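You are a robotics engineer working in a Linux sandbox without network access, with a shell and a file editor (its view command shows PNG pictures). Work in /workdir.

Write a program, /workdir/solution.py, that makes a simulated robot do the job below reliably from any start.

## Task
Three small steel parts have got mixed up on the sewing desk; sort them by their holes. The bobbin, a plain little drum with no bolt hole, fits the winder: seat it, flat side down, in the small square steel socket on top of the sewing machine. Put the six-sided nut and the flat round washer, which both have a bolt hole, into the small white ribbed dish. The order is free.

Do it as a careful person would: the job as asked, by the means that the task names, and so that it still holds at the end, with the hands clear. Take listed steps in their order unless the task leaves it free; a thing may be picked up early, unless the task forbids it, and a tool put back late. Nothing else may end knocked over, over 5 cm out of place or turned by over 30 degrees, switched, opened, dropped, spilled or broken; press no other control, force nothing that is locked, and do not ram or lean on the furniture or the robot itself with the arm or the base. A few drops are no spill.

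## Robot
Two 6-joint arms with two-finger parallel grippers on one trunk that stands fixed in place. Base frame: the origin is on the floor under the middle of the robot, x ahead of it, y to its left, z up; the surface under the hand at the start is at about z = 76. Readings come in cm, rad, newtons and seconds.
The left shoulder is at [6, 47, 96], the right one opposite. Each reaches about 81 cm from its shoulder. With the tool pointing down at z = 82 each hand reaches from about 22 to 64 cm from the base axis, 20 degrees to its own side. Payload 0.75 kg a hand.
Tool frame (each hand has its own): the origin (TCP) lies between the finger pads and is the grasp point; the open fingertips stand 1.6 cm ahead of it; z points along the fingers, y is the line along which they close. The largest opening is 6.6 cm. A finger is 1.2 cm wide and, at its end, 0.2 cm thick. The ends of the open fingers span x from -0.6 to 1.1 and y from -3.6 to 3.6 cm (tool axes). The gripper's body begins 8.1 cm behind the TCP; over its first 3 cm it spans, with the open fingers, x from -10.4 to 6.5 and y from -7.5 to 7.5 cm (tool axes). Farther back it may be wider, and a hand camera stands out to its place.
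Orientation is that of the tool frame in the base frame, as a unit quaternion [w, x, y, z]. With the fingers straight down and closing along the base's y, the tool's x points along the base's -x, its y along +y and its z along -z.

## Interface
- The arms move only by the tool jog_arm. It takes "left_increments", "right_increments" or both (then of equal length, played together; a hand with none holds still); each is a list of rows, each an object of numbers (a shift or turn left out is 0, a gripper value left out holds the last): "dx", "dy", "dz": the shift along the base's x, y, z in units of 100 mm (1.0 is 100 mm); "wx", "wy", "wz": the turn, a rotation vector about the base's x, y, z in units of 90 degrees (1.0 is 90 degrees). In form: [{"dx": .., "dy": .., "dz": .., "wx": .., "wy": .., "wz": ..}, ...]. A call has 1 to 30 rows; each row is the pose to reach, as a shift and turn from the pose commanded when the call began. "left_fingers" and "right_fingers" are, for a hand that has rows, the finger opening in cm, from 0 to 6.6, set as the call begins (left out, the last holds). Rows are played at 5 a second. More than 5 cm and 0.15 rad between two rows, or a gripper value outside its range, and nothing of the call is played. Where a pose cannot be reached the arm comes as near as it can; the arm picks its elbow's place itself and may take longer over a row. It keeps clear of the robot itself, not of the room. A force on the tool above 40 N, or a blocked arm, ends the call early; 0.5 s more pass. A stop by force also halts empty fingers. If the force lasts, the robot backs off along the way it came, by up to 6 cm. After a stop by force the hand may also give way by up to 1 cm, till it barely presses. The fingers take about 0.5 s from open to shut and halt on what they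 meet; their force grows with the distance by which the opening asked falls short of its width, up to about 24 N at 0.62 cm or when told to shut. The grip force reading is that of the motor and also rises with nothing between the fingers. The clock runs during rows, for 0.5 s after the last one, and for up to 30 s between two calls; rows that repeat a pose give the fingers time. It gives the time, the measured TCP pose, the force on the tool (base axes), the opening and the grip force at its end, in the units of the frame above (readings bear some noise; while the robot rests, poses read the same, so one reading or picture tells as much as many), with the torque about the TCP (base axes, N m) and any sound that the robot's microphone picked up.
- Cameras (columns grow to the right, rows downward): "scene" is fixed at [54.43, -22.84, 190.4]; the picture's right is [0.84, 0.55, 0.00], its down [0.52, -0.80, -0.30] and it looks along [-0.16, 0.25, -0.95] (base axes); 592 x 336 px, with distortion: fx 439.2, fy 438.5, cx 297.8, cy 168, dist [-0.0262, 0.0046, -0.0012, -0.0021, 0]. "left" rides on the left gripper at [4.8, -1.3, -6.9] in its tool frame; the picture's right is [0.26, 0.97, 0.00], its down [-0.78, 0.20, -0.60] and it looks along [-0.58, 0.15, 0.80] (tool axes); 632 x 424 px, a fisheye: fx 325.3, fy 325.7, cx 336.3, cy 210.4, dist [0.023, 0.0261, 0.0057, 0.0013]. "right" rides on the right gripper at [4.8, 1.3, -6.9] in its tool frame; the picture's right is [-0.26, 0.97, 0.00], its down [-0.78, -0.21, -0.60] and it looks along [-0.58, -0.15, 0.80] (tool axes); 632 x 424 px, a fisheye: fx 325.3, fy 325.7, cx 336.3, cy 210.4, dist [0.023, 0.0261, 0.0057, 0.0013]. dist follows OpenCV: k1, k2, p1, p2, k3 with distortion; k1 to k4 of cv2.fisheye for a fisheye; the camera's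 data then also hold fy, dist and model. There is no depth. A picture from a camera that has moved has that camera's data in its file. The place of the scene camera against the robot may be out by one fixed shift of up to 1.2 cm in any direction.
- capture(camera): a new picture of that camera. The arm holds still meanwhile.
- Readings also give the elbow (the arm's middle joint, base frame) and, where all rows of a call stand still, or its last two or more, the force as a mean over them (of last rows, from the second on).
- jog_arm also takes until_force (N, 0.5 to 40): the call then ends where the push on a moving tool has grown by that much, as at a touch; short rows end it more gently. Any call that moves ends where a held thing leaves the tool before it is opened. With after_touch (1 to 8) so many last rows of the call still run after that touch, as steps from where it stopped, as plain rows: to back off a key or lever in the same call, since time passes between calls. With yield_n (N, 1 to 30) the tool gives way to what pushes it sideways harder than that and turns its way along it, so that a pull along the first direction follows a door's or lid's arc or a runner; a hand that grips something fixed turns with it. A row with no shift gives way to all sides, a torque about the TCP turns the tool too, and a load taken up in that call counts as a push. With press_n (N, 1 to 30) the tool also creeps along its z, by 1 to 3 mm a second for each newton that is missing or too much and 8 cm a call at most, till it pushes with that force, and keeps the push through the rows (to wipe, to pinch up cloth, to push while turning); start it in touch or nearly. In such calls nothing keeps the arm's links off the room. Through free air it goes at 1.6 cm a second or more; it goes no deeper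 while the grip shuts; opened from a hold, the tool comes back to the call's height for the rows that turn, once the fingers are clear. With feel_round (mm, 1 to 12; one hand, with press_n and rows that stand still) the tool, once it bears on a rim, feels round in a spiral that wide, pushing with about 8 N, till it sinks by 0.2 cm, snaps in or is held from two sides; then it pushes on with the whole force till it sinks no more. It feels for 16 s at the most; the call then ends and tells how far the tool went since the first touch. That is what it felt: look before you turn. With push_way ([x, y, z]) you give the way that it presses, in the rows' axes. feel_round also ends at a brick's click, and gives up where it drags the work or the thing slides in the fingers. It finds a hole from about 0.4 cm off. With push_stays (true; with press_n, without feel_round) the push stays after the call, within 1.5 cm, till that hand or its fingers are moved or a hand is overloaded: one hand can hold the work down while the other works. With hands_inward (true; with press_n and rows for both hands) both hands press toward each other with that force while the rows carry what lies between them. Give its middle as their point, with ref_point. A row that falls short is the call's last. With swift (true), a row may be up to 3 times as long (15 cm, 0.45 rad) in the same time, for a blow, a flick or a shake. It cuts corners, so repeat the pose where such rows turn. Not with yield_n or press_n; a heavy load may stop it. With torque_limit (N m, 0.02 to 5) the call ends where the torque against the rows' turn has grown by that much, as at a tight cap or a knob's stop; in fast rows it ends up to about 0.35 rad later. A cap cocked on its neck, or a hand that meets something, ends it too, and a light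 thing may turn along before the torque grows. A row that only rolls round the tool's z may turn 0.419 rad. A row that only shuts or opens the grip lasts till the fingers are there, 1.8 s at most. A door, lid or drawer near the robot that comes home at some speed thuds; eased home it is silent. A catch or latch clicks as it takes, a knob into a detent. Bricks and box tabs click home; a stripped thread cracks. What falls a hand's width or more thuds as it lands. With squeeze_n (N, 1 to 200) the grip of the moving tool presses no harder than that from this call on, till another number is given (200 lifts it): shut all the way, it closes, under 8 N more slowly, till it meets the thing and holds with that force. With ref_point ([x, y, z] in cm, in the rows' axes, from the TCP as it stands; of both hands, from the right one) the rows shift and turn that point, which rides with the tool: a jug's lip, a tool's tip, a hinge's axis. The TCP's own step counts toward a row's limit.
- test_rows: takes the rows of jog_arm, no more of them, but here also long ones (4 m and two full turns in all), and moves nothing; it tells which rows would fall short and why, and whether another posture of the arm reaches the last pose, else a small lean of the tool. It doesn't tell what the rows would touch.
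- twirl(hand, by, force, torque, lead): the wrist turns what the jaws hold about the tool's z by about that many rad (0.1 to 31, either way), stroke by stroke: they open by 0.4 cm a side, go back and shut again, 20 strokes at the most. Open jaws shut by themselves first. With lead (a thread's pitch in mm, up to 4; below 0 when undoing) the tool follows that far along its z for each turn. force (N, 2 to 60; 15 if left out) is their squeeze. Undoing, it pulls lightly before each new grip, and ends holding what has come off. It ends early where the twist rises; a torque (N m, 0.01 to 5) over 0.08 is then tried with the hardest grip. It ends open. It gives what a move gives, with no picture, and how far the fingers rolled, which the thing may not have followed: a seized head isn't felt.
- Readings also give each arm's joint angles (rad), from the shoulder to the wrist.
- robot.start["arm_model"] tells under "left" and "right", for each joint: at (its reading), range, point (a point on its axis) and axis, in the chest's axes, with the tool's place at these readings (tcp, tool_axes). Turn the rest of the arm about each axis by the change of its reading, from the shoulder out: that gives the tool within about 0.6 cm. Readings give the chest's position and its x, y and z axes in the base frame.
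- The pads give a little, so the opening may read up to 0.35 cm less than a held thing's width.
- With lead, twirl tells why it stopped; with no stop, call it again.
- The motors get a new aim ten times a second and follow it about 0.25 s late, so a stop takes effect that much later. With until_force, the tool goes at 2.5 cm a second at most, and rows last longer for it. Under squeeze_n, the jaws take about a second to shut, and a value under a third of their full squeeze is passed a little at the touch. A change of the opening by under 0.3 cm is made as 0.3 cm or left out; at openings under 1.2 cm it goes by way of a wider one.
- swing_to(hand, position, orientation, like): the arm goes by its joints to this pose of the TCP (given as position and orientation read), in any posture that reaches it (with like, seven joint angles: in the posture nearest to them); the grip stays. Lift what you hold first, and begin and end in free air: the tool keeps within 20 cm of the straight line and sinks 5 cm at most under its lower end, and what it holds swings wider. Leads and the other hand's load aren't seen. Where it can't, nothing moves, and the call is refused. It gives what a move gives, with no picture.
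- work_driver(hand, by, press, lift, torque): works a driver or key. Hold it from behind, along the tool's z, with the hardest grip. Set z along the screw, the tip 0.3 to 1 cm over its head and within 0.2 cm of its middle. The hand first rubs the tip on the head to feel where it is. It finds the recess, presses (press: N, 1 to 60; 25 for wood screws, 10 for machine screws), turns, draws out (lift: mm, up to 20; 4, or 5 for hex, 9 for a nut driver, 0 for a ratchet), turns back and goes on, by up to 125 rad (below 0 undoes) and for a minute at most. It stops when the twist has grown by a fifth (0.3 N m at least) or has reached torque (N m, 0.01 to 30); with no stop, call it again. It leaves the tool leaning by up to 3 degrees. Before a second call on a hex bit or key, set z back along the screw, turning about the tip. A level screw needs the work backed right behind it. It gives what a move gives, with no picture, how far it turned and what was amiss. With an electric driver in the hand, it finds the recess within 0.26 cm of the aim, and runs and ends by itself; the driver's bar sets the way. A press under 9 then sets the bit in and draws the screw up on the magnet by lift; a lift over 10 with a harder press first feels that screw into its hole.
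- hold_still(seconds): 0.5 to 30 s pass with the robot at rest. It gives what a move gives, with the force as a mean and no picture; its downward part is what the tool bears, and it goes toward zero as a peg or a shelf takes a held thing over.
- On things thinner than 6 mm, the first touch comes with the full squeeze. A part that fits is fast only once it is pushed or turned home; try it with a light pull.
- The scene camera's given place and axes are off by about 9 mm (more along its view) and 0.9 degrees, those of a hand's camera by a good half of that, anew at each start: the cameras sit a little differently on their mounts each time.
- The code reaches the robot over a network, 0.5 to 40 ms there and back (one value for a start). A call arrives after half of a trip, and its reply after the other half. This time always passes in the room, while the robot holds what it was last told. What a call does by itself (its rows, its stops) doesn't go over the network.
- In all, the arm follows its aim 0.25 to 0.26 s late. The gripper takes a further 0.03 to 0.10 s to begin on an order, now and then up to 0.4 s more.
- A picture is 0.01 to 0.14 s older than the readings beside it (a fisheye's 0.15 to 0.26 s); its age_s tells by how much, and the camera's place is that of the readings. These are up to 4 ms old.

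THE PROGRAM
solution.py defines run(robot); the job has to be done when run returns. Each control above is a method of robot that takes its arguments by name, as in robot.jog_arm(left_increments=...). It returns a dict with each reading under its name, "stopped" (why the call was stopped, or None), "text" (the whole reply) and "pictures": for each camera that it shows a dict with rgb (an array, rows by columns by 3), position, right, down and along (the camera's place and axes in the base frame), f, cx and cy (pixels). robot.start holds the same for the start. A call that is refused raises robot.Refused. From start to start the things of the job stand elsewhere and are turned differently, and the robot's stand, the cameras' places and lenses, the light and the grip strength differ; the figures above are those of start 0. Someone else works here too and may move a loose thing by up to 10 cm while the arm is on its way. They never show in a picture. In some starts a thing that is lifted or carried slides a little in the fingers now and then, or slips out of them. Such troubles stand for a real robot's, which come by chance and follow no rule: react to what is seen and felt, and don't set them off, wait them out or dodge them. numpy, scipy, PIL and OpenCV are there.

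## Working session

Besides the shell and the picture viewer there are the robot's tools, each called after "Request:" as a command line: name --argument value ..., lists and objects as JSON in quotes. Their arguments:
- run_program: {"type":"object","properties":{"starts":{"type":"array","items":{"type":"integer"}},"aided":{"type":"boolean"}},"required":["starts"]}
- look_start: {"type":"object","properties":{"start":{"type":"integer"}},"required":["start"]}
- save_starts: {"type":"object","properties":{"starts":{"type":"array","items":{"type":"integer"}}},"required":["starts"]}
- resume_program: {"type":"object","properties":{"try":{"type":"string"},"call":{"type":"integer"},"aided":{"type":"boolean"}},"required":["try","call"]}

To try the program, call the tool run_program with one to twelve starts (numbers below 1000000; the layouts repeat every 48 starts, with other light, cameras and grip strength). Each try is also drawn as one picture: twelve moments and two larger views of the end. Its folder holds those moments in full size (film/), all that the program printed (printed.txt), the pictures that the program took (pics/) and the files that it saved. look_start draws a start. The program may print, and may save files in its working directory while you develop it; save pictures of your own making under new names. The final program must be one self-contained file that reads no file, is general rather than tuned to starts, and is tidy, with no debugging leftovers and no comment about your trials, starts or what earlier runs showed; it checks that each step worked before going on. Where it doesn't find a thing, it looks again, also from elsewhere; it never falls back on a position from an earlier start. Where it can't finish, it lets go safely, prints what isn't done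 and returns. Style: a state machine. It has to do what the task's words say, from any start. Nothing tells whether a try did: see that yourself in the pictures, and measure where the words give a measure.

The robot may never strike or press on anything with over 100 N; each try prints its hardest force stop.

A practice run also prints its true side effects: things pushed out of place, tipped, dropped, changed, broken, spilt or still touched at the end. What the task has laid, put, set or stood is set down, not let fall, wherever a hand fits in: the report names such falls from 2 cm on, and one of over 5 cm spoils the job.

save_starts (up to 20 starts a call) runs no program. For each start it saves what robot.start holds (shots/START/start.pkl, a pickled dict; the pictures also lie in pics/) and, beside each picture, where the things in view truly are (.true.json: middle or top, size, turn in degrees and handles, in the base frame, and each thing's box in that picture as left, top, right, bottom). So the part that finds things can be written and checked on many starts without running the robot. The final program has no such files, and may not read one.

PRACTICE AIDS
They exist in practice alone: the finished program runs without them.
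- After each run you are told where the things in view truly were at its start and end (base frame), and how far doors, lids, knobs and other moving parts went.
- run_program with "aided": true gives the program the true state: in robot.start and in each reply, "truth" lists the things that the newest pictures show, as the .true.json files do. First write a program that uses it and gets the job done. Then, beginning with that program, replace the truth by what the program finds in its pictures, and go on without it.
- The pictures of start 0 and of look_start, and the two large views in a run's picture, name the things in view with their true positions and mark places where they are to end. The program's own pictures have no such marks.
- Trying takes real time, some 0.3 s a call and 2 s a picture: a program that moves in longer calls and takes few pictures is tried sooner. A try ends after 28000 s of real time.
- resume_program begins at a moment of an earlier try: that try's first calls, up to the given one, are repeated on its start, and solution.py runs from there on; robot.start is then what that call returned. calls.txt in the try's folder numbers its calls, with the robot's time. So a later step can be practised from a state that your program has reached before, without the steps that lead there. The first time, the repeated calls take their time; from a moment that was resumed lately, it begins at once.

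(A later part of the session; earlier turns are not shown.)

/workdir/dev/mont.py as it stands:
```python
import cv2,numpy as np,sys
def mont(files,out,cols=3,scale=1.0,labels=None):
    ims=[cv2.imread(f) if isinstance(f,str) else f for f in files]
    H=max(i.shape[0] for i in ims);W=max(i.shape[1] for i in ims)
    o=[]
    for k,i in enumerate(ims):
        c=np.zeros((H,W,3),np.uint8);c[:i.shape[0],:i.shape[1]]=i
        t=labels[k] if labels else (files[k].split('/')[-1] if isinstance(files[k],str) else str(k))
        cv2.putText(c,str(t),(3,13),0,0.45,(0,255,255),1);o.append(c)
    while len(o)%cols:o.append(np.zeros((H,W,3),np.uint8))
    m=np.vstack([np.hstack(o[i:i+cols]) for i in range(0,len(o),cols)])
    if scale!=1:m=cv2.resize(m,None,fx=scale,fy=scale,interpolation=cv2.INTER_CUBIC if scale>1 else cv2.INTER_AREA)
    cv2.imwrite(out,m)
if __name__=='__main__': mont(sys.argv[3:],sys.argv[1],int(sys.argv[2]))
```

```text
truly, at the end (base frame, cm): bobbin middle [36.7, 11.2, 76.6], turned -166.0 degrees; bobbin winder seat top [52.2, 8.0, 102.0], turned -90.0 degrees; hex nut middle [27.6, -1.6, 76.4], turned 87.0 degrees; ramekin middle [38.2, -11.1, 78.3], turned 58.0 degrees; flat washer middle [40.3, -20.9, 76.1], turned -164.0 degrees; thread spool middle [38.0, 50.0, 78.2], turned -90.0 degrees; flat battery middle [38.0, -34.0, 76.7], turned -90.0 degrees; flat battery middle [38.0, -30.0, 76.7], turned -82.0 degrees; battery charger middle [52.0, -45.0, 77.7], turned -90.0 degrees
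truly, parts that move: sewing machine run button slides from 0 (shut) to 3 (open) mm: -0 at the start, -0 to -0 on the way, -0 at the end; sewing machine winder lever slides from 0 (shut) to 12 (open) mm: 0 at the start, 0 to 0 on the way, 0 at the end; sewing machine handwheel turns from 0 (shut) to 360 (open) degrees: 0 at the start, 0 to 0 on the way, 0 at the end; sewing machine stitch dial turns from 0 (shut) to 180 (open) degrees: 0 at the start, 0 to 0 on the way, 0 at the end; sewing machine power switch slides from 0 (shut) to 12 (open) mm: -0 at the start, -0 to -0 on the way, -0 at the end
ght 39.5 [65. 41. 78.  0. 61.  0.] [ 0.4  1.4 -1.6 -0.9  0.3  0.5] None
right 41.0 [65. 31. 67.  0. 82. -0.] [ 0.3 -1.1 -2.2 -0.9  0.8  0.3] None
right 42.6 [65. 17. 66. -0. 97. -0.] [ 0.3 -1.3 -1.4 -0.8  0.5  0.2] None
right 44.5 [37.  2. 87.  0. 91. -0.] [ 0.3 -1.1  0.1 -0.8 -0.6  0.5] None
right 46.6 [37. 17. 90.  0. 73. -0.] [ 0.5  0.6 -0.1 -0.8 -0.4  0.7] None
right 48.4 [37. 22. 97.  0. 61.  0.] [ 0.5  1.1 -1.2 -0.9  0.2  0.9] None
right 50.0 [37. 27. 99.  0. 53. -0.] [ 0.5  0.9 -0.8 -1.   0.1  1.3] None
right 51.3 [ 37.  30. 100.   0.  50.  -0.] [ 0.5  1.  -0.9 -1.   0.1  1.3] None
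right 52.9 [37. 17. 90.  0. 73. -0.] [ 0.5 -1.2 -1.6 -1.   0.6  1.2] None
right 54.4 [37.  2. 87.  0. 91. -0.] [ 0.4 -1.1 -1.  -1.   0.2  0.7] None
right 57.3 [  0. -19.  91.   0. 109.   0.] [ 1.3 -0.8  0.3 -0.8 -0.2  1.1] None
left 58.7 [  0. -19.  91.   0. 109.   0.] [ 0.1 -0.1 -0.3  0.   0.1  0.2] None
left 61.2 [-28. -19.  95.  -0. 112.  -0.] [-0.4  0.1  1.  -0.  -0.3 -0.4] None
left 64.2 [-66.  -4.  80.  -0. 112.   0.] [-0.3  0.5 -0.7  0.2  0.1  0.2] None
left 66.1 [-66.  -0.  74.  15. 102.  16.] [-0.2  0.1 -0.1  0.4 -0.3 -0.1] None
left 70.7 [-50.   7.  66.  -0. 107. -60.] [ 0.6  0.2 -0.6 -0.8  0.   0.2] None
left 76.1 [ -52.   15.   62.   -0.   68. -155.] [ 0.1 -0.6  0.7 -0.5 -1.8  0.2] None
left 79.0 [ -24.    9.   67.   -0.   79. -155.] [ 0.6 -2.7  1.5 -0.6 -1.3  0.5] None
left 85.6 [-25.  -4.  79. -18. 103. -34.] [ 0.3 -1.4  0.3 -0.7  0.4  0.7] None
left 87.7 [-49.  10.  76.   0.  94.  -0.] [-0.3  0.8 -1.3  0.3  0.1  0.2] None
left 89.8 [-49.  24.  78.   0.  78.   0.] [-0.   0.5 -0.8  0.1  0.4  0. ] None
left 91.6 [-49.  29.  85.   0.  67.   0.] [ 0.1  0.3 -0.3  0.1  0.2  0.2] None
left 93.2 [-49.  33.  88.   0.  59.  -0.] [ 0.   0.5 -0.5  0.1  0.2  0.1] None
left 94.5 [-49.  35.  88.   0.  57.   0.] [ 0.1  0.4 -0.5  0.   0.4  0.3] None
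left 96.1 [-49.  24.  78.   0.  78.   0.] [ 0.1 -1.9 -1.4  0.1  1.   0.1] None
left 97.6 [-49.  10.  76.   0.  94.  -0.] [ 0.  -1.8 -0.8  0.1  0.7  0.2] None
left 98.9 [-40.   0.  71.   0.  99.  -0.] [ 0.4 -1.8 -0.4 -0.1  0.3  0. ] None
left 101.1 [-40.  17.  60.  -0.  83.  -0.] [ 0.1  0.  -0.7 -0.1  0.4  0. ] None
left 103.0 [-40.  22.  59.   0.  69.   0.] [ 0.1  0.2 -1.1 -0.1  0.3 -0. ] None
left 104.6 [-40.  25.  60.  -0.  60.   0.] [ 0.1 -0.2 -0.2 -0.1 -0.1  0.1] None
left 107.1 [-40.   2.  65.   0. 103.  -0.] [ 0.1 -1.6  0.5  0.   0.4  0.2] None
left 110.1 [  0. -19.  91.   0. 109.   0.] [ 0.3 -0.8  0.1  0.2  0.3  0.1] None

start 14: the program ran to its end; ended at 88 s after 54 calls; force stops 0; side effects: none; picture: runs/009_start14/film.png
truly, at the start (base frame, cm): bobbin middle [34.9, -0.7, 76.6], turned 134.0 degrees; bobbin winder seat top [47.2, 8.0, 102.0], turned -90.0 degrees; hex nut middle [35.3, -11.1, 76.4], turned 148.0 degrees; ramekin middle [45.5, -12.7, 78.3], turned -165.0 degrees; flat washer middle [29.6, -13.8, 76.1], turned 105.0 degrees; sewing machine run button middle [43.8, 33.0, 93.0], slid to -0.0 (shut 0.0, open 0.3); sewing machine winder lever middle [50.9, 4.5, 102.7], slid to 0.0 (shut 0.0, open 1.2); thread spool middle [33.0, 50.0, 78.2], turned -90.0 degrees; sewing machine handwheel middle [49.0, 0.8, 96.0], turned to 0.0 degrees (shut 0.0, open 360.0); sewing machine stitch dial middle [42.0, 7.5, 92.0], turned to 0.0 degrees (shut 0.0, open 180.0); sewing machine middle [49.0, 20.0, 91.5], turned -90.0 degrees
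truly, at the end (base frame, cm): bobbin middle [34.9, -0.7, 76.6], turned 134.0 degrees; bobbin winder seat top [47.2, 8.0, 102.0], turned -90.0 degrees; hex nut middle [35.3, -11.1, 76.4], turned 148.0 degrees; ramekin middle [45.5, -12.7, 78.3], turned -165.0 degrees; flat washer middle [29.6, -13.8, 76.1], turned 105.0 degrees; sewing machine run button middle [43.8, 33.0, 93.0], slid to -0.0 (shut 0.0, open 0.3); thread spool middle [33.0, 50.0, 78.2], turned -90.0 degrees; flat battery middle [33.0, -34.0, 76.7], turned -90.0 degrees; battery charger middle [47.0, -45.0, 77.7], turned -90.0 degrees; flat battery middle [33.0, -30.0, 76.7], turned -82.0 degrees; sewing machine middle [49.0, 20.0, 91.5], turned -90.0 degrees
truly, parts that move: sewing machine run button slides from 0 (shut) to 3 (open) mm: -0 at the start, -0 to -0 on the way, -0 at the end; sewing machine winder lever slides from 0 (shut) to 12 (open) mm: 0 at the start, 0 to 0 on the way, 0 at the end; sewing machine handwheel turns from 0 (shut) to 360 (open) degrees: 0 at the start, 0 to 0 on the way, 0 at the end; sewing machine stitch dial turns from 0 (shut) to 180 (open) degrees: 0 at the start, 0 to 0 on the way, 0 at the end; sewing machine power switch slides from 0 (shut) to 12 (open) mm: -0 at the start, -0 to -0 on the way, -0 at the end
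right 3.4 [  0. -19.  91.   0. 109.   0.] [ 0.5 -1.   1.  -0.5 -0.9  0.4] None
right 5.9 [ 28. -19.  95.   0. 112.   0.] [ 0.7 -0.4  0.5 -0.6 -0.2  0.3] None
right 8.9 [ 66.  -4.  80.   0. 112.  -0.] [ 0.8  0.7 -0.7 -0.7 -0.4  0.4] None
right 10.9 [ 66.  -0.  74. -15. 102. -16.] [ 0.3  0.5 -0.2 -1.  -0.8  0.1] None
right 15.4 [ 50.   7.  66.   0. 107.  60.] [-0.4  1.  -1.2  0.5  0.3  0.1] None
right 20.8 [ 52.  15.  62.   0.  68. 155.] [-0.4 -0.3  0.6  1.3 -1.8 -0.8] None
right 23.8 [ 24.   9.  67.   0.  79. 155.] [-0.5 -2.2  0.9  1.  -1.  -0.5] None
right 30.4 [ 25.  -4.  79.  18. 103.  34.] [ 0.3 -0.9  0.1 -0.2  0.  -0.4] None
right 32.5 [55. -2. 93. -0. 90.  0.] [ 0.6  0.9  0.2 -0.9 -0.5  0.1] None
right 34.7 [55. 13. 97. -0. 71.  0.] [ 0.3  1.1 -0.5 -0.8 -0.1  0.4] None
right 36.4 [ 55.  18. 103.  -0.  59.  -0.] [ 0.2  1.1 -0.7 -0.8  0.1  0.5] None
right 38.0 [ 55.  24. 106.  -0.  51.  -0.] [ 0.2  1.2 -0.9 -0.9  0.2  0.8] None
right 39.4 [ 55.  26. 106.  -0.  48.   0.] [ 0.3  1.2 -0.8 -1.   0.3  1. ] None
right 41.1 [55. 13. 97. -0. 71.  0.] [ 0.4 -1.  -1.4 -0.9  0.2  0.8] None
right 42.7 [55. -2. 93. -0. 90.  0.] [ 0.6 -1.  -0.8 -0.9 -0.   0.5] None
right 46.2 [  0. -19.  91.   0. 109.   0.] [ 0.8 -1.1  0.3 -0.7 -0.4  0.7] None
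left 47.5 [  0. -19.  91.   0. 109.   0.] [-0.2 -0.2 -0.3  0.1 -0.  -0.2] None
left 50.1 [-28. -19.  95.  -0. 112.  -0.] [-0.1 -0.4  0.3  0.1  0.2  0.1] None
left 53.1 [-66.  -4.  80.  -0. 112.   0.] [ 0.3  0.1 -0.4 -0.1  0.3  0.4] None
left 55.1 [-66.  -0.  74.  15. 102.  16.] [ 0.1  0.2 -0.6  0.6 -0.   0.3] None
left 59.7 [-50.   7.  66.  -0. 107. -60.] [ 0.7 -0.1 -0.2 -0.9 -0.2 -0. ] None
left 65.0 [ -52.   15.   62.   -0.   68. -155.] [ 0.2 -0.9  1.  -0.6 -2.1  0.2] None
left 68.0 [ -24.    9.   67.   -0.   79. -155.] [ 0.4 -2.7  1.5 -0.4 -1.4  0.3] None
left 74.6 [-25.  -4.  79. -18. 103. -34.] [ 0.2 -1.3  0.1 -0.4  0.4  0.3] None
left 76.8 [-40.   0.  71.   0.  99.  -0.] [-0.3  0.5 -1.   0.2  0.3  0.4] None
left 78.9 [-43.   8.  72.  -0.  80.   0.] [-0.   0.2 -0.5 -0.1  0.4  0.1] None
left 80.9 [-43.  14.  72.   0.  65.  -0.] [ 0.1  0.  -0.8 -0.2 -0.2  0.4] None
left 82.6 [-43.  17.  73.   0.  56.   0.] [ 0.1  0.3 -0.8 -0.1  0.7  0. ] None
left 85.4 [-40.   2.  65.   0. 103.  -0.] [ 0.2 -1.4 -0.9 -0.1  0.8 -0.2] None
left 88.3 [  0. -19.  91.   0. 109.   0.] [ 0.2 -0.9  0.6  0.1  0.1 -0.1] None

start 19: the program crashed; ended at 72 s after 45 calls; force stops 0; side effects: none; picture: runs/009_start19/film.png
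truly, at the start (base frame, cm): bobbin middle [27.8, 8.1, 76.6], turned 164.0 degrees; bobbin winder seat top [52.2, 8.0, 102.0], turned -90.0 degrees; hex nut middle [37.6, -8.6, 76.4], turned -102.0 degrees; ramekin middle [49.3, -5.3, 78.3], turned 63.0 degrees; flat washer middle [27.9, -3.0, 76.1], turned -53.0 degrees; thread spool middle [38.0, 50.0, 78.2], turned -90.0 degrees; flat battery middle [38.0, -34.0, 76.7], turned -90.0 degrees; flat battery middle [38.0, -30.0, 76.7], turned -82.0 degrees; battery charger middle [52.0, -45.0, 77.7], turned -90.0 degrees
truly, at the end (base frame, cm): bobbin middle [27.8, 8.1, 76.6], turned 164.0 degrees; bobbin winder seat top [52.2, 8.0, 102.0], turned -90.0 degrees; hex nut middle [37.6, -8.6, 76.4], turned -102.0 degrees; ramekin middle [49.3, -5.3, 78.3], turned 63.0 degrees; flat washer middle [27.9, -3.0, 76.1], turned -53.0 degrees; sewing machine run button middle [48.8, 33.0, 93.0], slid to -0.0 (shut 0.0, open 0.3); sewing machine stitch dial middle [47.0, 7.5, 92.0], turned to 0.0 degrees (shut 0.0, open 180.0); sewing machine winder lever middle [55.9, 4.5, 102.7], slid to 0.0 (shut 0.0, open 1.2); sewing machine middle [54.0, 20.0, 91.5], turned -90.0 degrees; sewing machine handwheel middle [54.0, 0.8, 96.0], turned to 0.0 degrees (shut 0.0, open 360.0); flat battery middle [38.0, -34.0, 76.7], turned -90.0 degrees; sewing machine power switch middle [45.2, 6.0, 79.2], slid to -0.0 (shut 0.0, open 1.2); thread spool middle [38.0, 50.0, 78.2], turned -90.0 degrees; flat battery middle [38.0, -30.0, 76.7], turned -82.0 degrees; battery charger middle [52.0, -45.0, 77.7], turned -90.0 degrees
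truly, parts that move: sewing machine run button slides from 0 (shut) to 3 (open) mm: -0 at the start, -0 to -0 on the way, -0 at the end; sewing machine handwheel turns from 0 (shut) to 360 (open) degrees: 0 at the start, 0 to 0 on the way, 0 at the end; sewing machine winder lever slides from 0 (shut) to 12 (open) mm: 0 at the start, 0 to 0 on the way, 0 at the end; sewing machine stitch dial turns from 0 (shut) to 180 (open) degrees: 0 at the start, 0 to 0 on the way, 0 at the end; sewing machine power switch slides from 0 (shut) to 12 (open) mm: -0 at the start, -0 to -0 on the way, -0 at the end
   0. 112.  -0.] [ 0.2 -0.   0.  -0.  -0.2 -0.2] None
right 8.8 [ 66.  -0.  74. -15. 102. -16.] [-0.  -0.  -0.1 -0.6 -0.4  0.2] None
right 13.3 [ 50.   7.  66.   0. 107.  60.] [-0.6 -0.1 -0.3  0.8 -0.1 -0.1] None
right 18.6 [ 52.  15.  62.   0.  68. 155.] [-0.1 -0.7  0.7  0.3 -1.8  0.1] None
right 21.6 [ 24.   9.  67.   0.  79. 155.] [ 0.  -2.6  1.2  0.3 -1.4  0. ] None
right 28.1 [ 25.  -4.  79.  18. 103.  34.] [-0.2 -1.2  0.1  0.3  0.2 -0.5] None
right 30.5 [64. 14. 71. -0. 95. -0.] [ 0.1  0.2 -0.8 -0.3  0.3 -0.3] None
right 32.6 [64. 29. 72. -0. 80. -0.] [-0.1  0.2 -0.2 -0.1 -0.  -0.1] None
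right 34.4 [64. 33. 79. -0. 69. -0.] [-0.2  0.4 -0.4  0.1  0.1 -0.3] None
right 35.9 [64. 37. 82. -0. 61.  0.] [-0.1  0.6 -0.7  0.1  0.2 -0.2] None
right 37.2 [64. 39. 82. -0. 59.  0.] [-0.1  0.6 -0.6  0.1  0.1 -0.2] None
right 38.8 [64. 29. 72. -0. 80. -0.] [-0.2 -1.9 -1.1 -0.1  0.7 -0.1] None
right 40.3 [64. 14. 71. -0. 95. -0.] [-0.3 -1.7 -1.1 -0.1  0.7 -0. ] None
right 44.2 [  0. -19.  91.   0. 109.   0.] [-0.6 -0.6 -0.3  0.1  0.4 -0.3] None
left 45.5 [  0. -19.  91.   0. 109.   0.] [ 0.  -0.1 -0.4 -0.1  0.1 -0. ] None
left 48.0 [-28. -19.  95.  -0. 112.  -0.] [ 0.1 -0.1 -0.  -0.1  0.2  0.1] None
left 51.0 [-66.  -4.  80.  -0. 112.   0.] [-0.3  0.3 -0.6  0.1  0.1  0.1] None
left 52.9 [-66.  -0.  74.  15. 102.  16.] [-0.  -0.  -0.3  0.5 -0.1  0.1] None
left 57.4 [-50.   7.  66.  -0. 107. -60.] [ 0.5 -0.1 -0.2 -0.7 -0.3  0.1] None
left 62.8 [ -52.   15.   62.   -0.   68. -155.] [-0.  -1.   1.3 -0.3 -2.3 -0.2] None
left 65.7 [ -24.    9.   67.   -0.   79. -155.] [ 0.3 -2.5  1.  -0.3 -1.1  0.1] None
left 72.2 [-25.  -4.  79. -18. 103. -34.] [ 0.1 -1.4  0.3 -0.5  0.1  0.8] None
Traceback (most recent call last):
  File "solution.py", line 193, in run
    try: _run(r)
         ~~~~^^^
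  File "solution.py", line 159, in run
    go(up,0)
    ~~^^^^^^
  File "solution.py", line 141, in go
    rep=robot.jog_arm(**k);cmd=path[i:i+30][-1]
  File "solution.py", line 178, in g
    try: rep=f(**k)
             ~^^^^^
Refused: row 6 steps farther than a row can; nothing moved

start 23: the program crashed; ended at 31 s after 17 calls; force stops 0; side effects: none; picture: runs/009_start23/film.png
truly, at the start (base frame, cm): bobbin middle [32.8, 17.1, 76.6], turned 138.0 degrees; bobbin winder seat top [47.2, 13.0, 102.0], turned -90.0 degrees; hex nut middle [31.0, 5.1, 76.4], turned -115.0 degrees; ramekin middle [48.1, -0.9, 78.3], turned -66.0 degrees; flat washer middle [36.0, -13.9, 76.1], turned -2.0 degrees; sewing machine run button middle [43.8, 38.0, 93.0], slid to -0.0 (shut 0.0, open 0.3); thread spool middle [33.0, 55.0, 78.2], turned -90.0 degrees; sewing machine middle [49.0, 25.0, 91.5], turned -90.0 degrees; battery charger middle [47.0, -40.0, 77.7], turned -90.0 degrees; flat battery middle [33.0, -29.0, 76.7], turned -90.0 degrees; sewing machine stitch dial middle [42.0, 12.5, 92.0], turned to 0.0 degrees (shut 0.0, open 180.0); blunt pencil middle [35.5, -66.5, 76.4], turned -86.0 degrees; sewing machine winder lever middle [50.9, 9.5, 102.7], slid to 0.0 (shut 0.0, open 1.2); flat battery middle [33.0, -25.0, 76.7], turned -82.0 degrees
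truly, at the end (base frame, cm): bobbin middle [32.8, 17.1, 76.6], turned 138.0 degrees; bobbin winder seat top [47.2, 13.0, 102.0], turned -90.0 degrees; hex nut middle [31.0, 5.1, 76.4], turned -115.0 degrees; ramekin middle [48.1, -0.9, 78.3], turned -66.0 degrees; flat washer middle [36.0, -13.9, 76.1], turned -2.0 degrees; sewing machine stitch dial middle [42.0, 12.5, 92.0], turned to 0.0 degrees (shut 0.0, open 180.0); sewing machine handwheel middle [49.0, 5.8, 96.0], turned to 0.0 degrees (shut 0.0, open 360.0); sewing machine winder lever middle [50.9, 9.5, 102.7], slid to 0.0 (shut 0.0, open 1.2); sewing machine run button middle [43.8, 38.0, 93.0], slid to -0.0 (shut 0.0, open 0.3); sewing machine power switch middle [40.2, 11.0, 79.2], slid to -0.0 (shut 0.0, open 1.2); sewing machine middle [49.0, 25.0, 91.5], turned -90.0 degrees; thread spool middle [33.0, 55.0, 78.2], turned -90.0 degrees; flat battery middle [33.0, -25.0, 76.7], turned -82.0 degrees; flat battery middle [33.0, -29.0, 76.7], turned -90.0 degrees; rubber stamp middle [57.0, -13.0, 79.4], turned -90.0 degrees
truly, parts that move: sewing machine run button slides from 0 (shut) to 3 (open) mm: -0 at the start, -0 to -0 on the way, -0 at the end; sewing machine stitch dial turns from 0 (shut) to 180 (open) degrees: 0 at the start, 0 to 0 on the way, 0 at the end; sewing machine winder lever slides from 0 (shut) to 12 (open) mm: 0 at the start, 0 to 0 on the way, 0 at the end; sewing machine handwheel turns from 0 (shut) to 360 (open) degrees: 0 at the start, 0 to 0 on the way, 0 at the end; sewing machine power switch slides from 0 (shut) to 12 (open) mm: -0 at the start, -0 to -0 on the way, -0 at the end
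right 1.3 [  0. -19.  91.   0. 109.   0.] [ 0.2 -0.1 -0.3 -0.1  0.1  0.2] None
right 3.9 [ 28. -19.  95.   0. 112.   0.] [ 0.5 -0.   0.5 -0.1 -0.   0.3] None
right 6.8 [ 66.  -4.  80.   0. 112.  -0.] [ 0.1  0.4 -0.5 -0.1 -0.3 -0. ] None
right 8.7 [ 66.  -0.  74. -15. 102. -16.] [ 0.   0.1 -0.5 -0.4 -0.2 -0. ] None
right 13.2 [ 50.   7.  66.   0. 107.  60.] [-0.7  0.1 -0.2  0.6 -0.2 -0.1] None
right 18.6 [ 52.  15.  62.   0.  68. 155.] [-0.1 -1.1  1.4  0.3 -2.3 -0.3] None
right 21.5 [ 24.   9.  67.   0.  79. 155.] [-0.3 -2.2  0.4  0.4 -0.8 -0.4] None
right 28.0 [ 25.  -4.  79.  18. 103.  34.] [-0.2 -1.7  0.5  0.5  0.3 -0.4] None
right 30.9 [ 64.  41.  27.  -0. 113.  -0.] [ 0.   0.2 -1.2 -0.1  0.6 -0.4] None
Traceback (most recent call last):
  File "solution.py", line 193, in run
    try: _run(r)
         ~~~~^^^
  File "solution.py", line 160, in run
    for dz in (18,11,6,4): go(inverse(sh,P+[0,0,dz],R)); robot.capture(camera=side)
                           ~~^^^^^^^^^^^^^^^^^^^^^^^^^^
  File "solution.py", line 134, in go
    n=int(np.ceil(max(np.abs(q-cmd).max()/0.08,np.linalg.norm(forward(sh,q)[0]-forward(sh,cmd)[0])/3,1)))
ValueError: cannot convert float NaN to integer

start 29: the program ran to its end; ended at 101 s after 65 calls; force stops 0; side effects: none; picture: runs/009_start29/film.png
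truly, at the start (base frame, cm): bobbin middle [38.6, 11.5, 76.6], turned 147.0 degrees; bobbin winder seat top [52.2, 8.0, 102.0], turned -90.0 degrees; hex nut middle [30.3, -2.2, 76.4], turned 60.0 degrees; ramekin middle [52.2, -9.7, 78.3], turned 133.0 degrees; flat washer middle [38.4, -13.4, 76.1], turned -170.0 degrees; thread spool middle [38.0, 50.0, 78.2], turned -90.0 degrees; sewing machine winder lever middle [55.9, 4.5, 102.7], slid to 0.0 (shut 0.0, open 1.2); sewing machine handwheel middle [54.0, 0.8, 96.0], turned to 0.0 degrees (shut 0.0, open 360.0); sewing machine stitch dial middle [47.0, 7.5, 92.0], turned to 0.0 degrees (shut 0.0, open 180.0)
truly, at the end (base frame, cm): bobbin middle [38.6, 11.5, 76.6], turned 147.0 degrees; bobbin winder seat top [52.2, 8.0, 102.0], turned -90.0 degrees; hex nut middle [30.3, -2.2, 76.4], turned 60.0 degrees; ramekin middle [52.2, -9.7, 78.3], turned 133.0 degrees; flat washer middle [38.4, -13.4, 76.1], turned -170.0 degrees; thread spool middle [38.0, 50.0, 78.2], turned -90.0 degrees; flat battery middle [38.0, -34.0, 76.7], turned -90.0 degrees; flat battery middle [38.0, -30.0, 76.7], turned -82.0 degrees; battery charger middle [52.0, -45.0, 77.7], turned -90.0 degrees
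truly, parts that move: sewing machine winder lever slides from 0 (shut) to 12 (open) mm: 0 at the start, 0 to 0 on the way, 0 at the end; sewing machine handwheel turns from 0 (shut) to 360 (open) degrees: 0 at the start, 0 to 0 on the way, 0 at the end; sewing machine stitch dial turns from 0 (shut) to 180 (open) degrees: 0 at the start, 0 to 0 on the way, 0 at the end; sewing machine run button slides from 0 (shut) to 3 (open) mm: -0 at the start, -0 to -0 on the way, -0 at the end; sewing machine power switch slides from 0 (shut) to 12 (open) mm: -0 at the start, -0 to -0 on the way, -0 at the end
0.5  0.2  0.1  0.4] None
right 21.4 [ 52.  15.  62.   0.  68. 155.] [-0.4  0.2  0.1  1.4 -1.5 -1. ] None
right 24.4 [ 24.   9.  67.   0.  79. 155.] [-0.2 -2.3  1.6  1.  -1.6 -0.2] None
right 31.0 [ 25.  -4.  79.  18. 103.  34.] [ 0.6 -1.1  0.7 -0.3 -0.2 -0.4] None
right 33.4 [62. 19. 64.  0. 97. -0.] [ 0.6  0.9 -0.9 -1.2 -0.5  0.1] None
right 35.5 [62. 33. 64.  0. 83. -0.] [ 0.4  1.  -1.1 -1.   0.3  0.4] None
right 37.3 [62. 36. 72.  0. 72. -0.] [ 0.3  1.1 -1.3 -1.   0.4  0.6] None
right 38.9 [62. 40. 75.  0. 65. -0.] [ 0.3  1.2 -1.4 -1.1  0.6  0.8] None
right 40.3 [62. 42. 76.  0. 62. -0.] [ 0.3  1.3 -1.5 -1.1  0.4  1.1] None
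right 41.9 [62. 33. 64.  0. 83. -0.] [ 0.4 -0.8 -2.2 -1.   0.6  0.9] None
right 43.4 [62. 19. 64.  0. 97. -0.] [ 0.5 -1.  -1.6 -1.1  0.5  0.8] None
right 45.0 [46.  9. 78. -0. 93. -0.] [ 0.5 -1.1 -0.2 -0.8 -0.5  0.7] None
right 47.1 [46. 24. 80. -0. 76. -0.] [ 0.5  1.3 -1.1 -0.7 -0.2  0.9] None
right 48.9 [46. 28. 87. -0. 65. -0.] [ 0.5  1.1 -1.  -0.8 -0.   1.2] None
right 50.5 [46. 33. 89. -0. 58.  0.] [ 0.4  1.2 -1.1 -0.8  0.   1.1] None
right 51.9 [46. 35. 90. -0. 55. -0.] [ 0.4  1.2 -1.  -0.8 -0.   1.1] None
right 53.5 [46. 24. 80. -0. 76. -0.] [ 0.5 -1.3 -1.6 -0.9  0.4  1.1] None
right 55.1 [46.  9. 78. -0. 93. -0.] [ 0.6 -1.1 -1.3 -0.8  0.4  0.9] None
right 58.4 [  0. -19.  91.   0. 109.   0.] [ 1.1 -1.   1.1 -1.  -0.7  1.1] None
left 59.8 [  0. -19.  91.   0. 109.   0.] [ 0.2 -0.2 -0.3 -0.1  0.1  0.3] None
left 62.4 [-28. -19.  95.  -0. 112.  -0.] [-0.1  0.2  0.8  0.2 -0.1  0.5] None
left 65.4 [-66.  -4.  80.  -0. 112.   0.] [ 0.   0.1 -0.4  0.2  0.   0.5] None
left 67.4 [-66.  -0.  74.  15. 102.  16.] [ 0.2  0.2 -0.7  0.4  0.   0.3] None
left 72.0 [-50.   7.  66.  -0. 107. -60.] [ 0.6 -0.1 -0.2 -0.6 -0.1  0. ] None
left 77.4 [ -52.   15.   62.   -0.   68. -155.] [ 0.1 -0.6  0.6 -0.5 -1.9  0.1] None
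left 80.4 [ -24.    9.   67.   -0.   79. -155.] [ 0.2 -2.5  1.5 -0.3 -1.3  0.2] None
left 87.0 [-25.  -4.  79. -18. 103. -34.] [ 0.2 -1.5  0.4 -0.6  0.1  0.9] None
left 89.2 [-40.   0.  71.   0.  99.  -0.] [-0.1  0.5 -0.8  0.2 -0.1  0.3] None
left 91.3 [-40.  17.  60.  -0.  83.  -0.] [ 0.2  0.6 -1.6  0.1  0.4  0.3] None
left 93.3 [-40.  22.  59.   0.  69.   0.] [ 0.2  0.5 -1.7  0.1  0.8  0.2] None
left 94.9 [-40.  25.  60.  -0.  60.   0.] [ 0.3  0.5 -1.2  0.   0.7  0.3] None
left 97.5 [-40.   2.  65.   0. 103.  -0.] [ 0.  -1.7  0.4  0.2  0.3  0.1] None
left 100.5 [  0. -19.  91.   0. 109.   0.] [ 0.3 -0.8  0.3 -0.2 -0.1  0. ] None

start 34: the program ran to its end; ended at 98 s after 65 calls; force stops 0; side effects: none; picture: runs/009_start34/film.png
truly, at the start (base frame, cm): bobbin middle [33.3, 3.0, 76.6], turned -33.0 degrees; bobbin winder seat top [47.2, 13.0, 102.0], turned -90.0 degrees; hex nut middle [29.4, -1.5, 76.4], turned 96.0 degrees; ramekin middle [43.0, -12.8, 78.3], turned 71.0 degrees; flat washer middle [27.7, -14.3, 76.1], turned -11.0 degrees; sewing machine run button middle [43.8, 38.0, 93.0], slid to -0.0 (shut 0.0, open 0.3); thread spool middle [33.0, 55.0, 78.2], turned -90.0 degrees; sewing machine middle [49.0, 25.0, 91.5], turned -90.0 degrees; battery charger middle [47.0, -40.0, 77.7], turned -90.0 degrees; flat battery middle [33.0, -29.0, 76.7], turned -90.0 degrees; sewing machine stitch dial middle [42.0, 12.5, 92.0], turned to 0.0 degrees (shut 0.0, open 180.0); blunt pencil middle [35.5, -66.5, 76.4], turned -86.0 degrees; sewing machine winder lever middle [50.9, 9.5, 102.7], slid to 0.0 (shut 0.0, open 1.2); flat battery middle [33.0, -25.0, 76.7], turned -82.0 degrees
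truly, at the end (base frame, cm): bobbin middle [33.3, 3.0, 76.6], turned -33.0 degrees; bobbin winder seat top [47.2, 13.0, 102.0], turned -90.0 degrees; hex nut middle [29.4, -1.5, 76.4], turned 96.0 degrees; ramekin middle [43.0, -12.8, 78.3], turned 71.0 degrees; flat washer middle [27.7, -14.3, 76.1], turned -11.0 degrees; thread spool middle [33.0, 55.0, 78.2], turned -90.0 degrees; sewing machine middle [49.0, 25.0, 91.5], turned -90.0 degrees; battery charger middle [47.0, -40.0, 77.7], turned -90.0 degrees; flat battery middle [33.0, -29.0, 76.7], turned -90.0 degrees; sewing machine stitch dial middle [42.0, 12.5, 92.0], turned to 0.0 degrees (shut 0.0, open 180.0); blunt pencil middle [35.5, -66.5, 76.4], turned -86.0 degrees; sewing machine winder lever middle [50.9, 9.5, 102.7], slid to 0.0 (shut 0.0, open 1.2); flat battery middle [33.0, -25.0, 76.7], turned -82.0 degrees
truly, parts that move: sewing machine run button slides from 0 (shut) to 3 (open) mm: -0 at the start, -0 to -0 on the way, -0 at the end; sewing machine stitch dial turns from 0 (shut) to 180 (open) degrees: 0 at the start, 0 to 0 on the way, 0 at the end; sewing machine winder lever slides from 0 (shut) to 12 (open) mm: 0 at the start, 0 to 0 on the way, 0 at the end; sewing machine handwheel turns from 0 (shut) to 360 (open) degrees: 0 at the start, 0 to 0 on the way, 0 at the end; sewing machine power switch slides from 0 (shut) to 12 (open) mm: -0 at the start, -0 to -0 on the way, -0 at the end
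t 18.7 [ 52.  15.  62.   0.  68. 155.] [ 0.1 -1.1  1.3  0.2 -2.4  0. ] None
right 21.6 [ 24.   9.  67.   0.  79. 155.] [-0.3 -2.4  1.4  0.5 -1.7 -0.3] None
right 28.2 [ 25.  -4.  79.  18. 103.  34.] [-0.5 -1.4  0.2  0.7  0.4 -0.8] None
right 30.6 [63. 19. 63.  0. 98. -0.] [ 0.2  1.2 -2.5 -0.1  0.8 -0.1] None
right 32.7 [63. 33. 64.  0. 83.  0.] [-0.2  0.5 -1.5  0.1  0.6 -0.2] None
right 34.4 [63. 36. 71.  0. 72.  0.] [-0.1  0.6 -1.2  0.1  0.8 -0.2] None
right 36.0 [63. 40. 75.  0. 65. -0.] [-0.1 -0.1  0.2  0.1  0.1 -0.2] None
right 37.3 [63. 42. 75.  0. 62. -0.] [-0.  -0.1 -0.1  0.1  0.3 -0.2] None
right 38.9 [63. 33. 64.  0. 83.  0.] [-0.4 -1.7 -2.1  0.1  1.4 -0.2] None
right 40.4 [63. 19. 63.  0. 98. -0.] [-0.3 -1.8 -1.   0.1  0.8 -0.1] None
right 42.5 [56. -5. 96. -0. 89. -0.] [-0.3 -1.2  0.2 -0.  -0.  -0. ] None
right 44.7 [ 56.  10. 100.  -0.  70.  -0.] [ 0.   0.6 -0.5 -0.   0.3  0.1] None
right 46.4 [ 56.  16. 107.  -0.  57.  -0.] [-0.   0.8 -0.6  0.1  0.1 -0. ] None
right 48.0 [ 56.  22. 109.  -0.  49.  -0.] [-0.1  0.8 -1.3  0.1  0.9 -0.1] None
right 49.3 [ 56.  24. 110.  -0.  46.   0.] [-0.1  0.8 -1.3  0.2  0.9 -0.2] None
right 51.1 [ 56.  10. 100.  -0.  70.  -0.] [-0.3 -1.2 -1.6  0.1  1.  -0.4] None
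right 52.6 [56. -5. 96. -0. 89. -0.] [-0.4 -1.1 -0.9  0.2  0.5 -0.4] None
right 56.3 [  0. -19.  91.   0. 109.   0.] [ 0.2 -0.8  0.2  0.  -0.4  0.2] None
left 57.6 [  0. -19.  91.   0. 109.   0.] [-0.2 -0.1 -0.3 -0.   0.  -0.3] None
left 60.2 [-28. -19.  95.  -0. 112.  -0.] [-0.4  0.1  0.1 -0.1  0.3 -0. ] None
left 63.2 [-66.  -4.  80.  -0. 112.   0.] [-0.   0.3 -0.2  0.  -0.2  0. ] None
left 65.1 [-66.  -0.  74.  15. 102.  16.] [ 0.   0.4 -0.4  0.5 -0.2 -0. ] None
left 69.7 [-50.   7.  66.  -0. 107. -60.] [ 0.6  0.3 -0.7 -0.6  0.1  0.1] None
left 75.0 [ -52.   15.   62.   -0.   68. -155.] [ 0.  -0.8  1.  -0.5 -2.   0.2] None
left 78.0 [ -24.    9.   67.   -0.   79. -155.] [ 0.  -2.5  0.5 -0.4 -1.1 -0.1] None
left 84.5 [-25.  -4.  79. -18. 103. -34.] [ 0.3 -1.4  0.3 -0.7  0.3  0.8] None
left 86.7 [-40.   0.  71.   0.  99.  -0.] [-0.3  0.4 -0.8  0.3 -0.1  0.2] None
left 88.8 [-40.   2.  81.  -0.  78.   0.] [ 0.1  0.4 -0.1 -0.  -0.2  0. ] None
left 90.8 [-40.   7.  81.   0.  62.   0.] [ 0.   0.3 -0.3  0.   0.  -0. ] None
left 92.5 [-40.  10.  82.  -0.  53.   0.] [ 0.1  0.1  0.2  0.1 -0.3 -0.2] None
left 95.5 [-40.   2.  65.   0. 103.  -0.] [ 0.1 -1.8 -0.6 -0.2  0.9  0.2] None
left 98.4 [  0. -19.  91.   0. 109.   0.] [ 0.1 -0.8 -0.  -0.2  0.7 -0.3] None

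start 45: the program crashed; ended at 75 s after 45 calls; force stops 0; side effects: none; picture: runs/009_start45/film.png
truly, at the start (base frame, cm): bobbin middle [29.6, 4.4, 76.6], turned 113.0 degrees; bobbin winder seat top [52.2, 8.0, 102.0], turned -90.0 degrees; hex nut middle [38.0, -10.0, 76.4], turned 43.0 degrees; ramekin middle [51.8, -10.4, 78.3], turned 62.0 degrees; flat washer middle [32.9, -25.4, 76.1], turned 132.0 degrees; sewing machine run button middle [48.9, 33.0, 93.0], slid to -0.0 (shut 0.0, open 0.3); thread spool middle [38.0, 50.0, 78.2], turned -90.0 degrees; sewing machine winder lever middle [55.9, 4.5, 102.7], slid to 0.0 (shut 0.0, open 1.2); sewing machine handwheel middle [54.0, 0.8, 96.0], turned to 0.0 degrees (shut 0.0, open 360.0); sewing machine stitch dial middle [47.0, 7.5, 92.0], turned to 0.0 degrees (shut 0.0, open 180.0)
truly, at the end (base frame, cm): bobbin middle [29.6, 4.4, 76.6], turned 113.0 degrees; bobbin winder seat top [52.2, 8.0, 102.0], turned -90.0 degrees; hex nut middle [38.0, -10.0, 76.4], turned 43.0 degrees; ramekin middle [51.8, -10.4, 78.3], turned 62.0 degrees; flat washer middle [32.9, -25.4, 76.1], turned 132.0 degrees; sewing machine run button middle [48.9, 33.0, 93.0], slid to -0.0 (shut 0.0, open 0.3); sewing machine stitch dial middle [47.0, 7.5, 92.0], turned to 0.0 degrees (shut 0.0, open 180.0); sewing machine winder lever middle [55.9, 4.5, 102.7], slid to 0.0 (shut 0.0, open 1.2); sewing machine middle [54.0, 20.0, 91.5], turned -90.0 degrees; sewing machine handwheel middle [54.0, 0.8, 96.0], turned to 0.0 degrees (shut 0.0, open 360.0); flat battery middle [38.0, -34.0, 76.7], turned -90.0 degrees; sewing machine power switch middle [45.3, 6.0, 79.2], slid to -0.0 (shut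 0.0, open 1.2); thread spool middle [38.0, 50.0, 78.2], turned -90.0 degrees; flat battery middle [38.0, -30.0, 76.7], turned -82.0 degrees; battery charger middle [52.0, -45.0, 77.7], turned -90.0 degrees
truly, parts that move: sewing machine run button slides from 0 (shut) to 3 (open) mm: -0 at the start, -0 to -0 on the way, -0 at the end; sewing machine winder lever slides from 0 (shut) to 12 (open) mm: 0 at the start, 0 to 0 on the way, 0 at the end; sewing machine handwheel turns from 0 (shut) to 360 (open) degrees: 0 at the start, 0 to 0 on the way, 0 at the end; sewing machine stitch dial turns from 0 (shut) to 180 (open) degrees: 0 at the start, 0 to 0 on the way, 0 at the end; sewing machine power switch slides from 0 (shut) to 12 (open) mm: -0 at the start, -0 to -0 on the way, -0 at the end
 0. ] None
right 11.0 [ 66.  -0.  74. -15. 102. -16.] [ 0.4  0.   0.6 -0.8 -1.3  0.5] None
right 15.6 [ 50.   7.  66.   0. 107.  60.] [-0.3  1.  -0.9  0.4  0.1  0.4] None
right 21.0 [ 52.  15.  62.   0.  68. 155.] [-0.4 -0.1  0.3  1.3 -1.6 -1. ] None
right 23.9 [ 24.   9.  67.   0.  79. 155.] [-0.4 -2.2  1.4  1.1 -1.7 -0.3] None
right 30.6 [ 25.  -4.  79.  18. 103.  34.] [ 0.4 -0.9  0.1 -0.1  0.2 -0.2] None
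right 32.8 [ 39. -14. 105.   0.  89.   0.] [ 0.7 -0.5  0.2 -0.9 -0.8 -0. ] None
right 34.9 [ 39.   2. 111.   0.  67.  -0.] [ 0.5  1.6 -0.8 -0.9 -0.4  0.5] None
right 36.7 [ 39.   8. 118.   0.  54.   0.] [ 0.6  1.7 -0.8 -0.9 -0.3  0.9] None
right 38.5 [ 39.  15. 121.   0.  45.  -0.] [ 0.6  1.7 -1.  -1.1 -0.   1.1] None
right 39.9 [ 39.  18. 121.   0.  41.   0.] [ 0.5  1.5 -0.8 -1.  -0.2  1.2] None
right 41.7 [ 39.   2. 111.   0.  67.  -0.] [ 0.5 -0.3 -1.6 -1.   0.3  1.1] None
right 43.2 [ 39. -14. 105.   0.  89.   0.] [ 0.6 -0.3 -0.9 -0.9 -0.1  0.8] None
right 46.1 [  0. -19.  91.   0. 109.   0.] [ 1.1 -0.9 -0.2 -0.8 -0.3  1.1] None
left 47.5 [  0. -19.  91.   0. 109.   0.] [-0.1 -0.2 -0.3  0.1  0.1 -0. ] None
left 50.1 [-28. -19.  95.  -0. 112.  -0.] [-0.3 -0.3  0.2 -0.   0.  -0. ] None
left 53.1 [-66.  -4.  80.  -0. 112.   0.] [ 0.1  0.1  0.   0.1 -0.2  0.3] None
left 55.1 [-66.  -0.  74.  15. 102.  16.] [ 0.   0.4 -0.6  0.3 -0.3 -0.1] None
left 59.7 [-50.   7.  66.  -0. 107. -60.] [ 0.5 -0.1 -0.2 -0.7 -0.2  0. ] None
left 65.1 [ -52.   15.   62.   -0.   68. -155.] [ 0.1 -0.8  0.9 -0.6 -1.9  0.3] None
left 68.1 [ -24.    9.   67.   -0.   79. -155.] [ 0.3 -2.6  1.2 -0.4 -1.1  0.2] None
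left 74.7 [-25.  -4.  79. -18. 103. -34.] [ 0.2 -1.1 -0.1 -0.9  0.4  0.5] None
Traceback (most recent call last):
  File "solution.py", line 193, in run
    try: _run(r)
         ~~~~^^^
  File "solution.py", line 159, in run
    go(up,0)
    ~~^^^^^^
  File "solution.py", line 141, in go
    rep=robot.jog_arm(**k);cmd=path[i:i+30][-1]
  File "solution.py", line 178, in g
    try: rep=f(**k)
             ~^^^^^
Refused: row 6 steps farther than a row can; nothing moved
```

```bash
cd /workdir && cat > dev/load.py <<'EOF'
import pickle,cv2,numpy as np,sys
sys.path.insert(0,'/workdir/src')
def load(d):
    L=pickle.load(open(f'/workdir/runs/{d}/rec.pkl','rb'))
    for n,k,rep in L:
        if isinstance(rep,dict) and rep.get('pictures'):
            for c,p in rep['pictures'].items(): p['rgb']=cv2.imdecode(p['rgb'],1)
    return L
def truth(rep,name):
    for x in rep.get('truth',[]):
        if x['name']==name: return x
EOF
cat > /tmp/t.py <<'EOF'
import sys; sys.path.insert(0,'/workdir/dev')
from load import *
L=load('009_start5')
for i,(n,k,r) in enumerate(L):
    if n=='jog_arm' and 92<r['time']<97: print(i,len(k['left_increments']),r['text'][:900],'\n')
print(L[0][2]['text'][:1500])
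EOF
python3 /tmp/t.py; ls runs/009_start5/pics | head -50
```

```text
59 6 time: 92.8
left_position: [21.89, 3.34, 87.83]
left_orientation: [0.003, 0.572, 0.82, -0.002]
left_force: [2.4, -3.8, 6.3]
left_mean force: [2.12, -3.69, 5.6]
left_ft_torque: [0.34, 0.04, -0.09]
left_finger_gap: 6.6
left_gripper_force: 0.1
left_joint angles: [1.222, 0.471, 0.0, 1.52, 0.0, 1.143, 0.003]
left_elbow: [12.51, 29.19, 119.97]
right_position: [30.08, -46.99, 115.64]
right_orientation: [-0.01, -0.003, 1.0, 0.007]
right_force: [0.9, 2.0, -7.3]
right_mean force: [1.08, 1.31, -8.1]
right_ft_torque: [0.01, -0.31, 0.0]
right_finger_gap: 6.6
right_gripper_force: 0.0
right_joint angles: [-0.01, -0.328, 0.0, 1.585, 0.014, 1.906, -0.012]
right_elbow: [2.0, -47.0, 126.28]
left joints allow a turn about the tool's z of: [2.967, -2.967]
chest position: [0.0, 0.01, 95.98]
chest axes: [[1.0, 0.0, 0.0], [0.0, 1.0, 0.0], [0.0, 0.0, 1.0]] 

61 5 time: 93.8
left_position: [21.97, 3.28, 83.73]
left_orientation: [0.004, 0.572, 0.82, -0.003]
left_force: [0.9, -4.5, 7.4]
left_ft_torque: [0.32, 0.12, -0.04]
left_finger_gap: 6.6
left_gripper_force: 0.0
left_joint angles: [1.22, 0.536, 0.0, 1.562, 0.0, 1.035, 0.002]
left_elbow: [12.99, 27.79, 118.81]
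left hand out of reach, approached as far as the arm can: row 2 (row 2: the arm would meet the robot's body; short by 0.8 cm and 0.0 rad)
right_position: [30.08, -46.99, 115.64]
right_orientation: [-0.01, -0.003, 1.0, 0.007]
right_force: [0.2, 0.9, -7.6]
right_ft_torque: [0.03, -0.32, 0.02]
right_finger_gap: 6.6
right_gripper_force: 0.0
right_joint angles: [-0.01, -0.328, 0.0, 1.585, 0.014, 1.906, -0.012]
right_elbow: [2.0, -47.0, 126.28]
left joints allow a turn about the tool's z of: [2.967, -2.967]
chest position: [0.0, 0.01, 95.98]
chest axes: [[1.0, 0.0, 0.0], [0.0, 1.0, 0.0], [0.0, 0. 

63 4 time: 94.5
left_position: [21.97, 3.28, 83.69]
left_orientation: [0.004, 0.572, 0.82, -0.003]
left_force: [1.0, -4.4, 6.9]
left_ft_torque: [0.35, 0.1, -0.03]
left_finger_gap: 6.6
left_gripper_force: 0.0
left_joint angles: [1.22, 0.536, 0.0, 1.562, 0.0, 1.033, 0.002]
left_elbow: [12.99, 27.79, 118.81]
left hand out of reach, approached as far as the arm can: row 1 (row 1: the arm would meet the robot's body; short by 2.1 cm and 0.0 rad)
right_position: [30.08, -46.99, 115.65]
right_orientation: [-0.01, -0.003, 1.0, 0.007]
right_force: [0.5, 0.7, -8.0]
right_ft_torque: [0.0, -0.32, -0.01]
right_finger_gap: 6.6
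right_gripper_force: 0.1
right_joint angles: [-0.01, -0.328, 0.0, 1.585, 0.014, 1.906, -0.012]
right_elbow: [2.0, -47.0, 126.28]
left joints allow a turn about the tool's z of: [2.967, -2.967]
chest position: [0.0, 0.01, 95.98]
chest axes: [[1.0, 0.0, 0.0], [0.0, 1.0, 0.0], [0.0, 0.0 

65 5 time: 96.1
left_position: [21.98, 3.58, 95.13]
left_orientation: [-0.015, 0.571, 0.821, 0.012]
left_force: [-1.4, 1.6, -8.5]
left_ft_torque: [-0.2, -0.2, 0.0]
left_finger_gap: 6.6
left_gripper_force: 0.0
left_joint angles: [1.218, 0.419, 0.0, 1.349, -0.002, 1.412, 0.003]
left_elbow: [12.1, 30.4, 121.0]
right_position: [30.08, -46.99, 115.65]
right_orientation: [-0.01, -0.003, 1.0, 0.007]
right_force: [1.0, 0.9, -8.8]
right_ft_torque: [0.03, -0.31, 0.03]
right_finger_gap: 6.6
right_gripper_force: 0.0
right_joint angles: [-0.01, -0.328, 0.0, 1.585, 0.014, 1.906, -0.012]
right_elbow: [2.0, -47.0, 126.28]
left joints allow a turn about the tool's z of: [2.967, -2.967]
chest position: [0.0, 0.01, 95.98]
chest axes: [[1.0, 0.0, 0.0], [0.0, 1.0, 0.0], [0.0, 0.0, 1.0]] 

time: 0.0
left_position: [30.03, 46.96, 115.71]
left_orientation: [-0.005, 0.0, 1.0, 0.001]
left_force: [-0.2, 1.2, 0.1]
left_ft_torque: [-0.02, 0.02, -0.01]
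left_finger_gap: 6.6
left_gripper_force: 0.1
left_joint angles: [0.003, -0.335, 0.0, 1.588, -0.002, 1.901, 0.002]
left_elbow: [1.7, 47.0, 126.29]
right_position: [29.94, -19.13, 120.58]
right_orientation: [-0.004, 0.0, 1.0, -0.004]
right_force: [-0.4, -0.1, 0.2]
right_ft_torque: [0.07, 0.02, -0.01]
right_finger_gap: 6.6
right_gripper_force: 0.1
right_joint angles: [0.86, 0.202, 0.0, 0.792, 0.0, 2.161, 0.86]
right_elbow: [13.7, -38.02, 124.2]
chest position: [0.0, 0.01, 95.98]
chest axes: [[1.0, 0.0, 0.0], [0.0, 1.0, 0.0], [0.0, 0.0, 1.0]]
000_left.json
000_left.png
000_right.json
000_right.png
000_scene.json
000_scene.png
002_right.json
002_right.png
005_right.json
005_right.png
007_right.json
007_right.png
009_right.json
009_right.png
012_right.json
012_right.png
015_right.json
015_right.png
017_right.json
017_right.png
020_right.json
020_right.png
023_right.json
023_right.png
026_right.json
026_right.png
028_right.json
028_right.png
030_right.json
030_right.png
036_right.json
036_right.png
039_right.json
039_right.png
041_right.json
041_right.png
043_right.json
043_right.png
050_left.json
050_left.png
052_left.json
052_left.png
055_left.json
055_left.png
057_left.json
057_left.png
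060_left.json
060_left.png
063_left.json
063_left.png
```

```bash
cd /workdir && cat > /tmp/t2.py <<'EOF'
import sys; sys.path.insert(0,'/workdir/dev')
from load import *
from mont import mont
L=load(sys.argv[1])
ims=[p['rgb'][...,::-1] for n,k,r in L[1:] if n=='capture' for p in r['pictures'].values() if p['model']=='fisheye']
sides=[k['camera'] for n,k,r in L[1:] if n=='capture']
R=[im for im,s in zip(ims,sides) if s=='right'][:8]; Lf=[im for im,s in zip(ims,sides) if s=='left'][:8]
sel=[cv2.resize(i,None,fx=.75,fy=.75,interpolation=cv2.INTER_AREA) for i in R+Lf]
cv2.imwrite('/workdir/pics/m0.png',np.vstack([np.hstack(sel[i:i+4]) for i in range(0,16,4)]))
EOF
python3 /tmp/t2.py 009_start11
```

```text
(no output)
```

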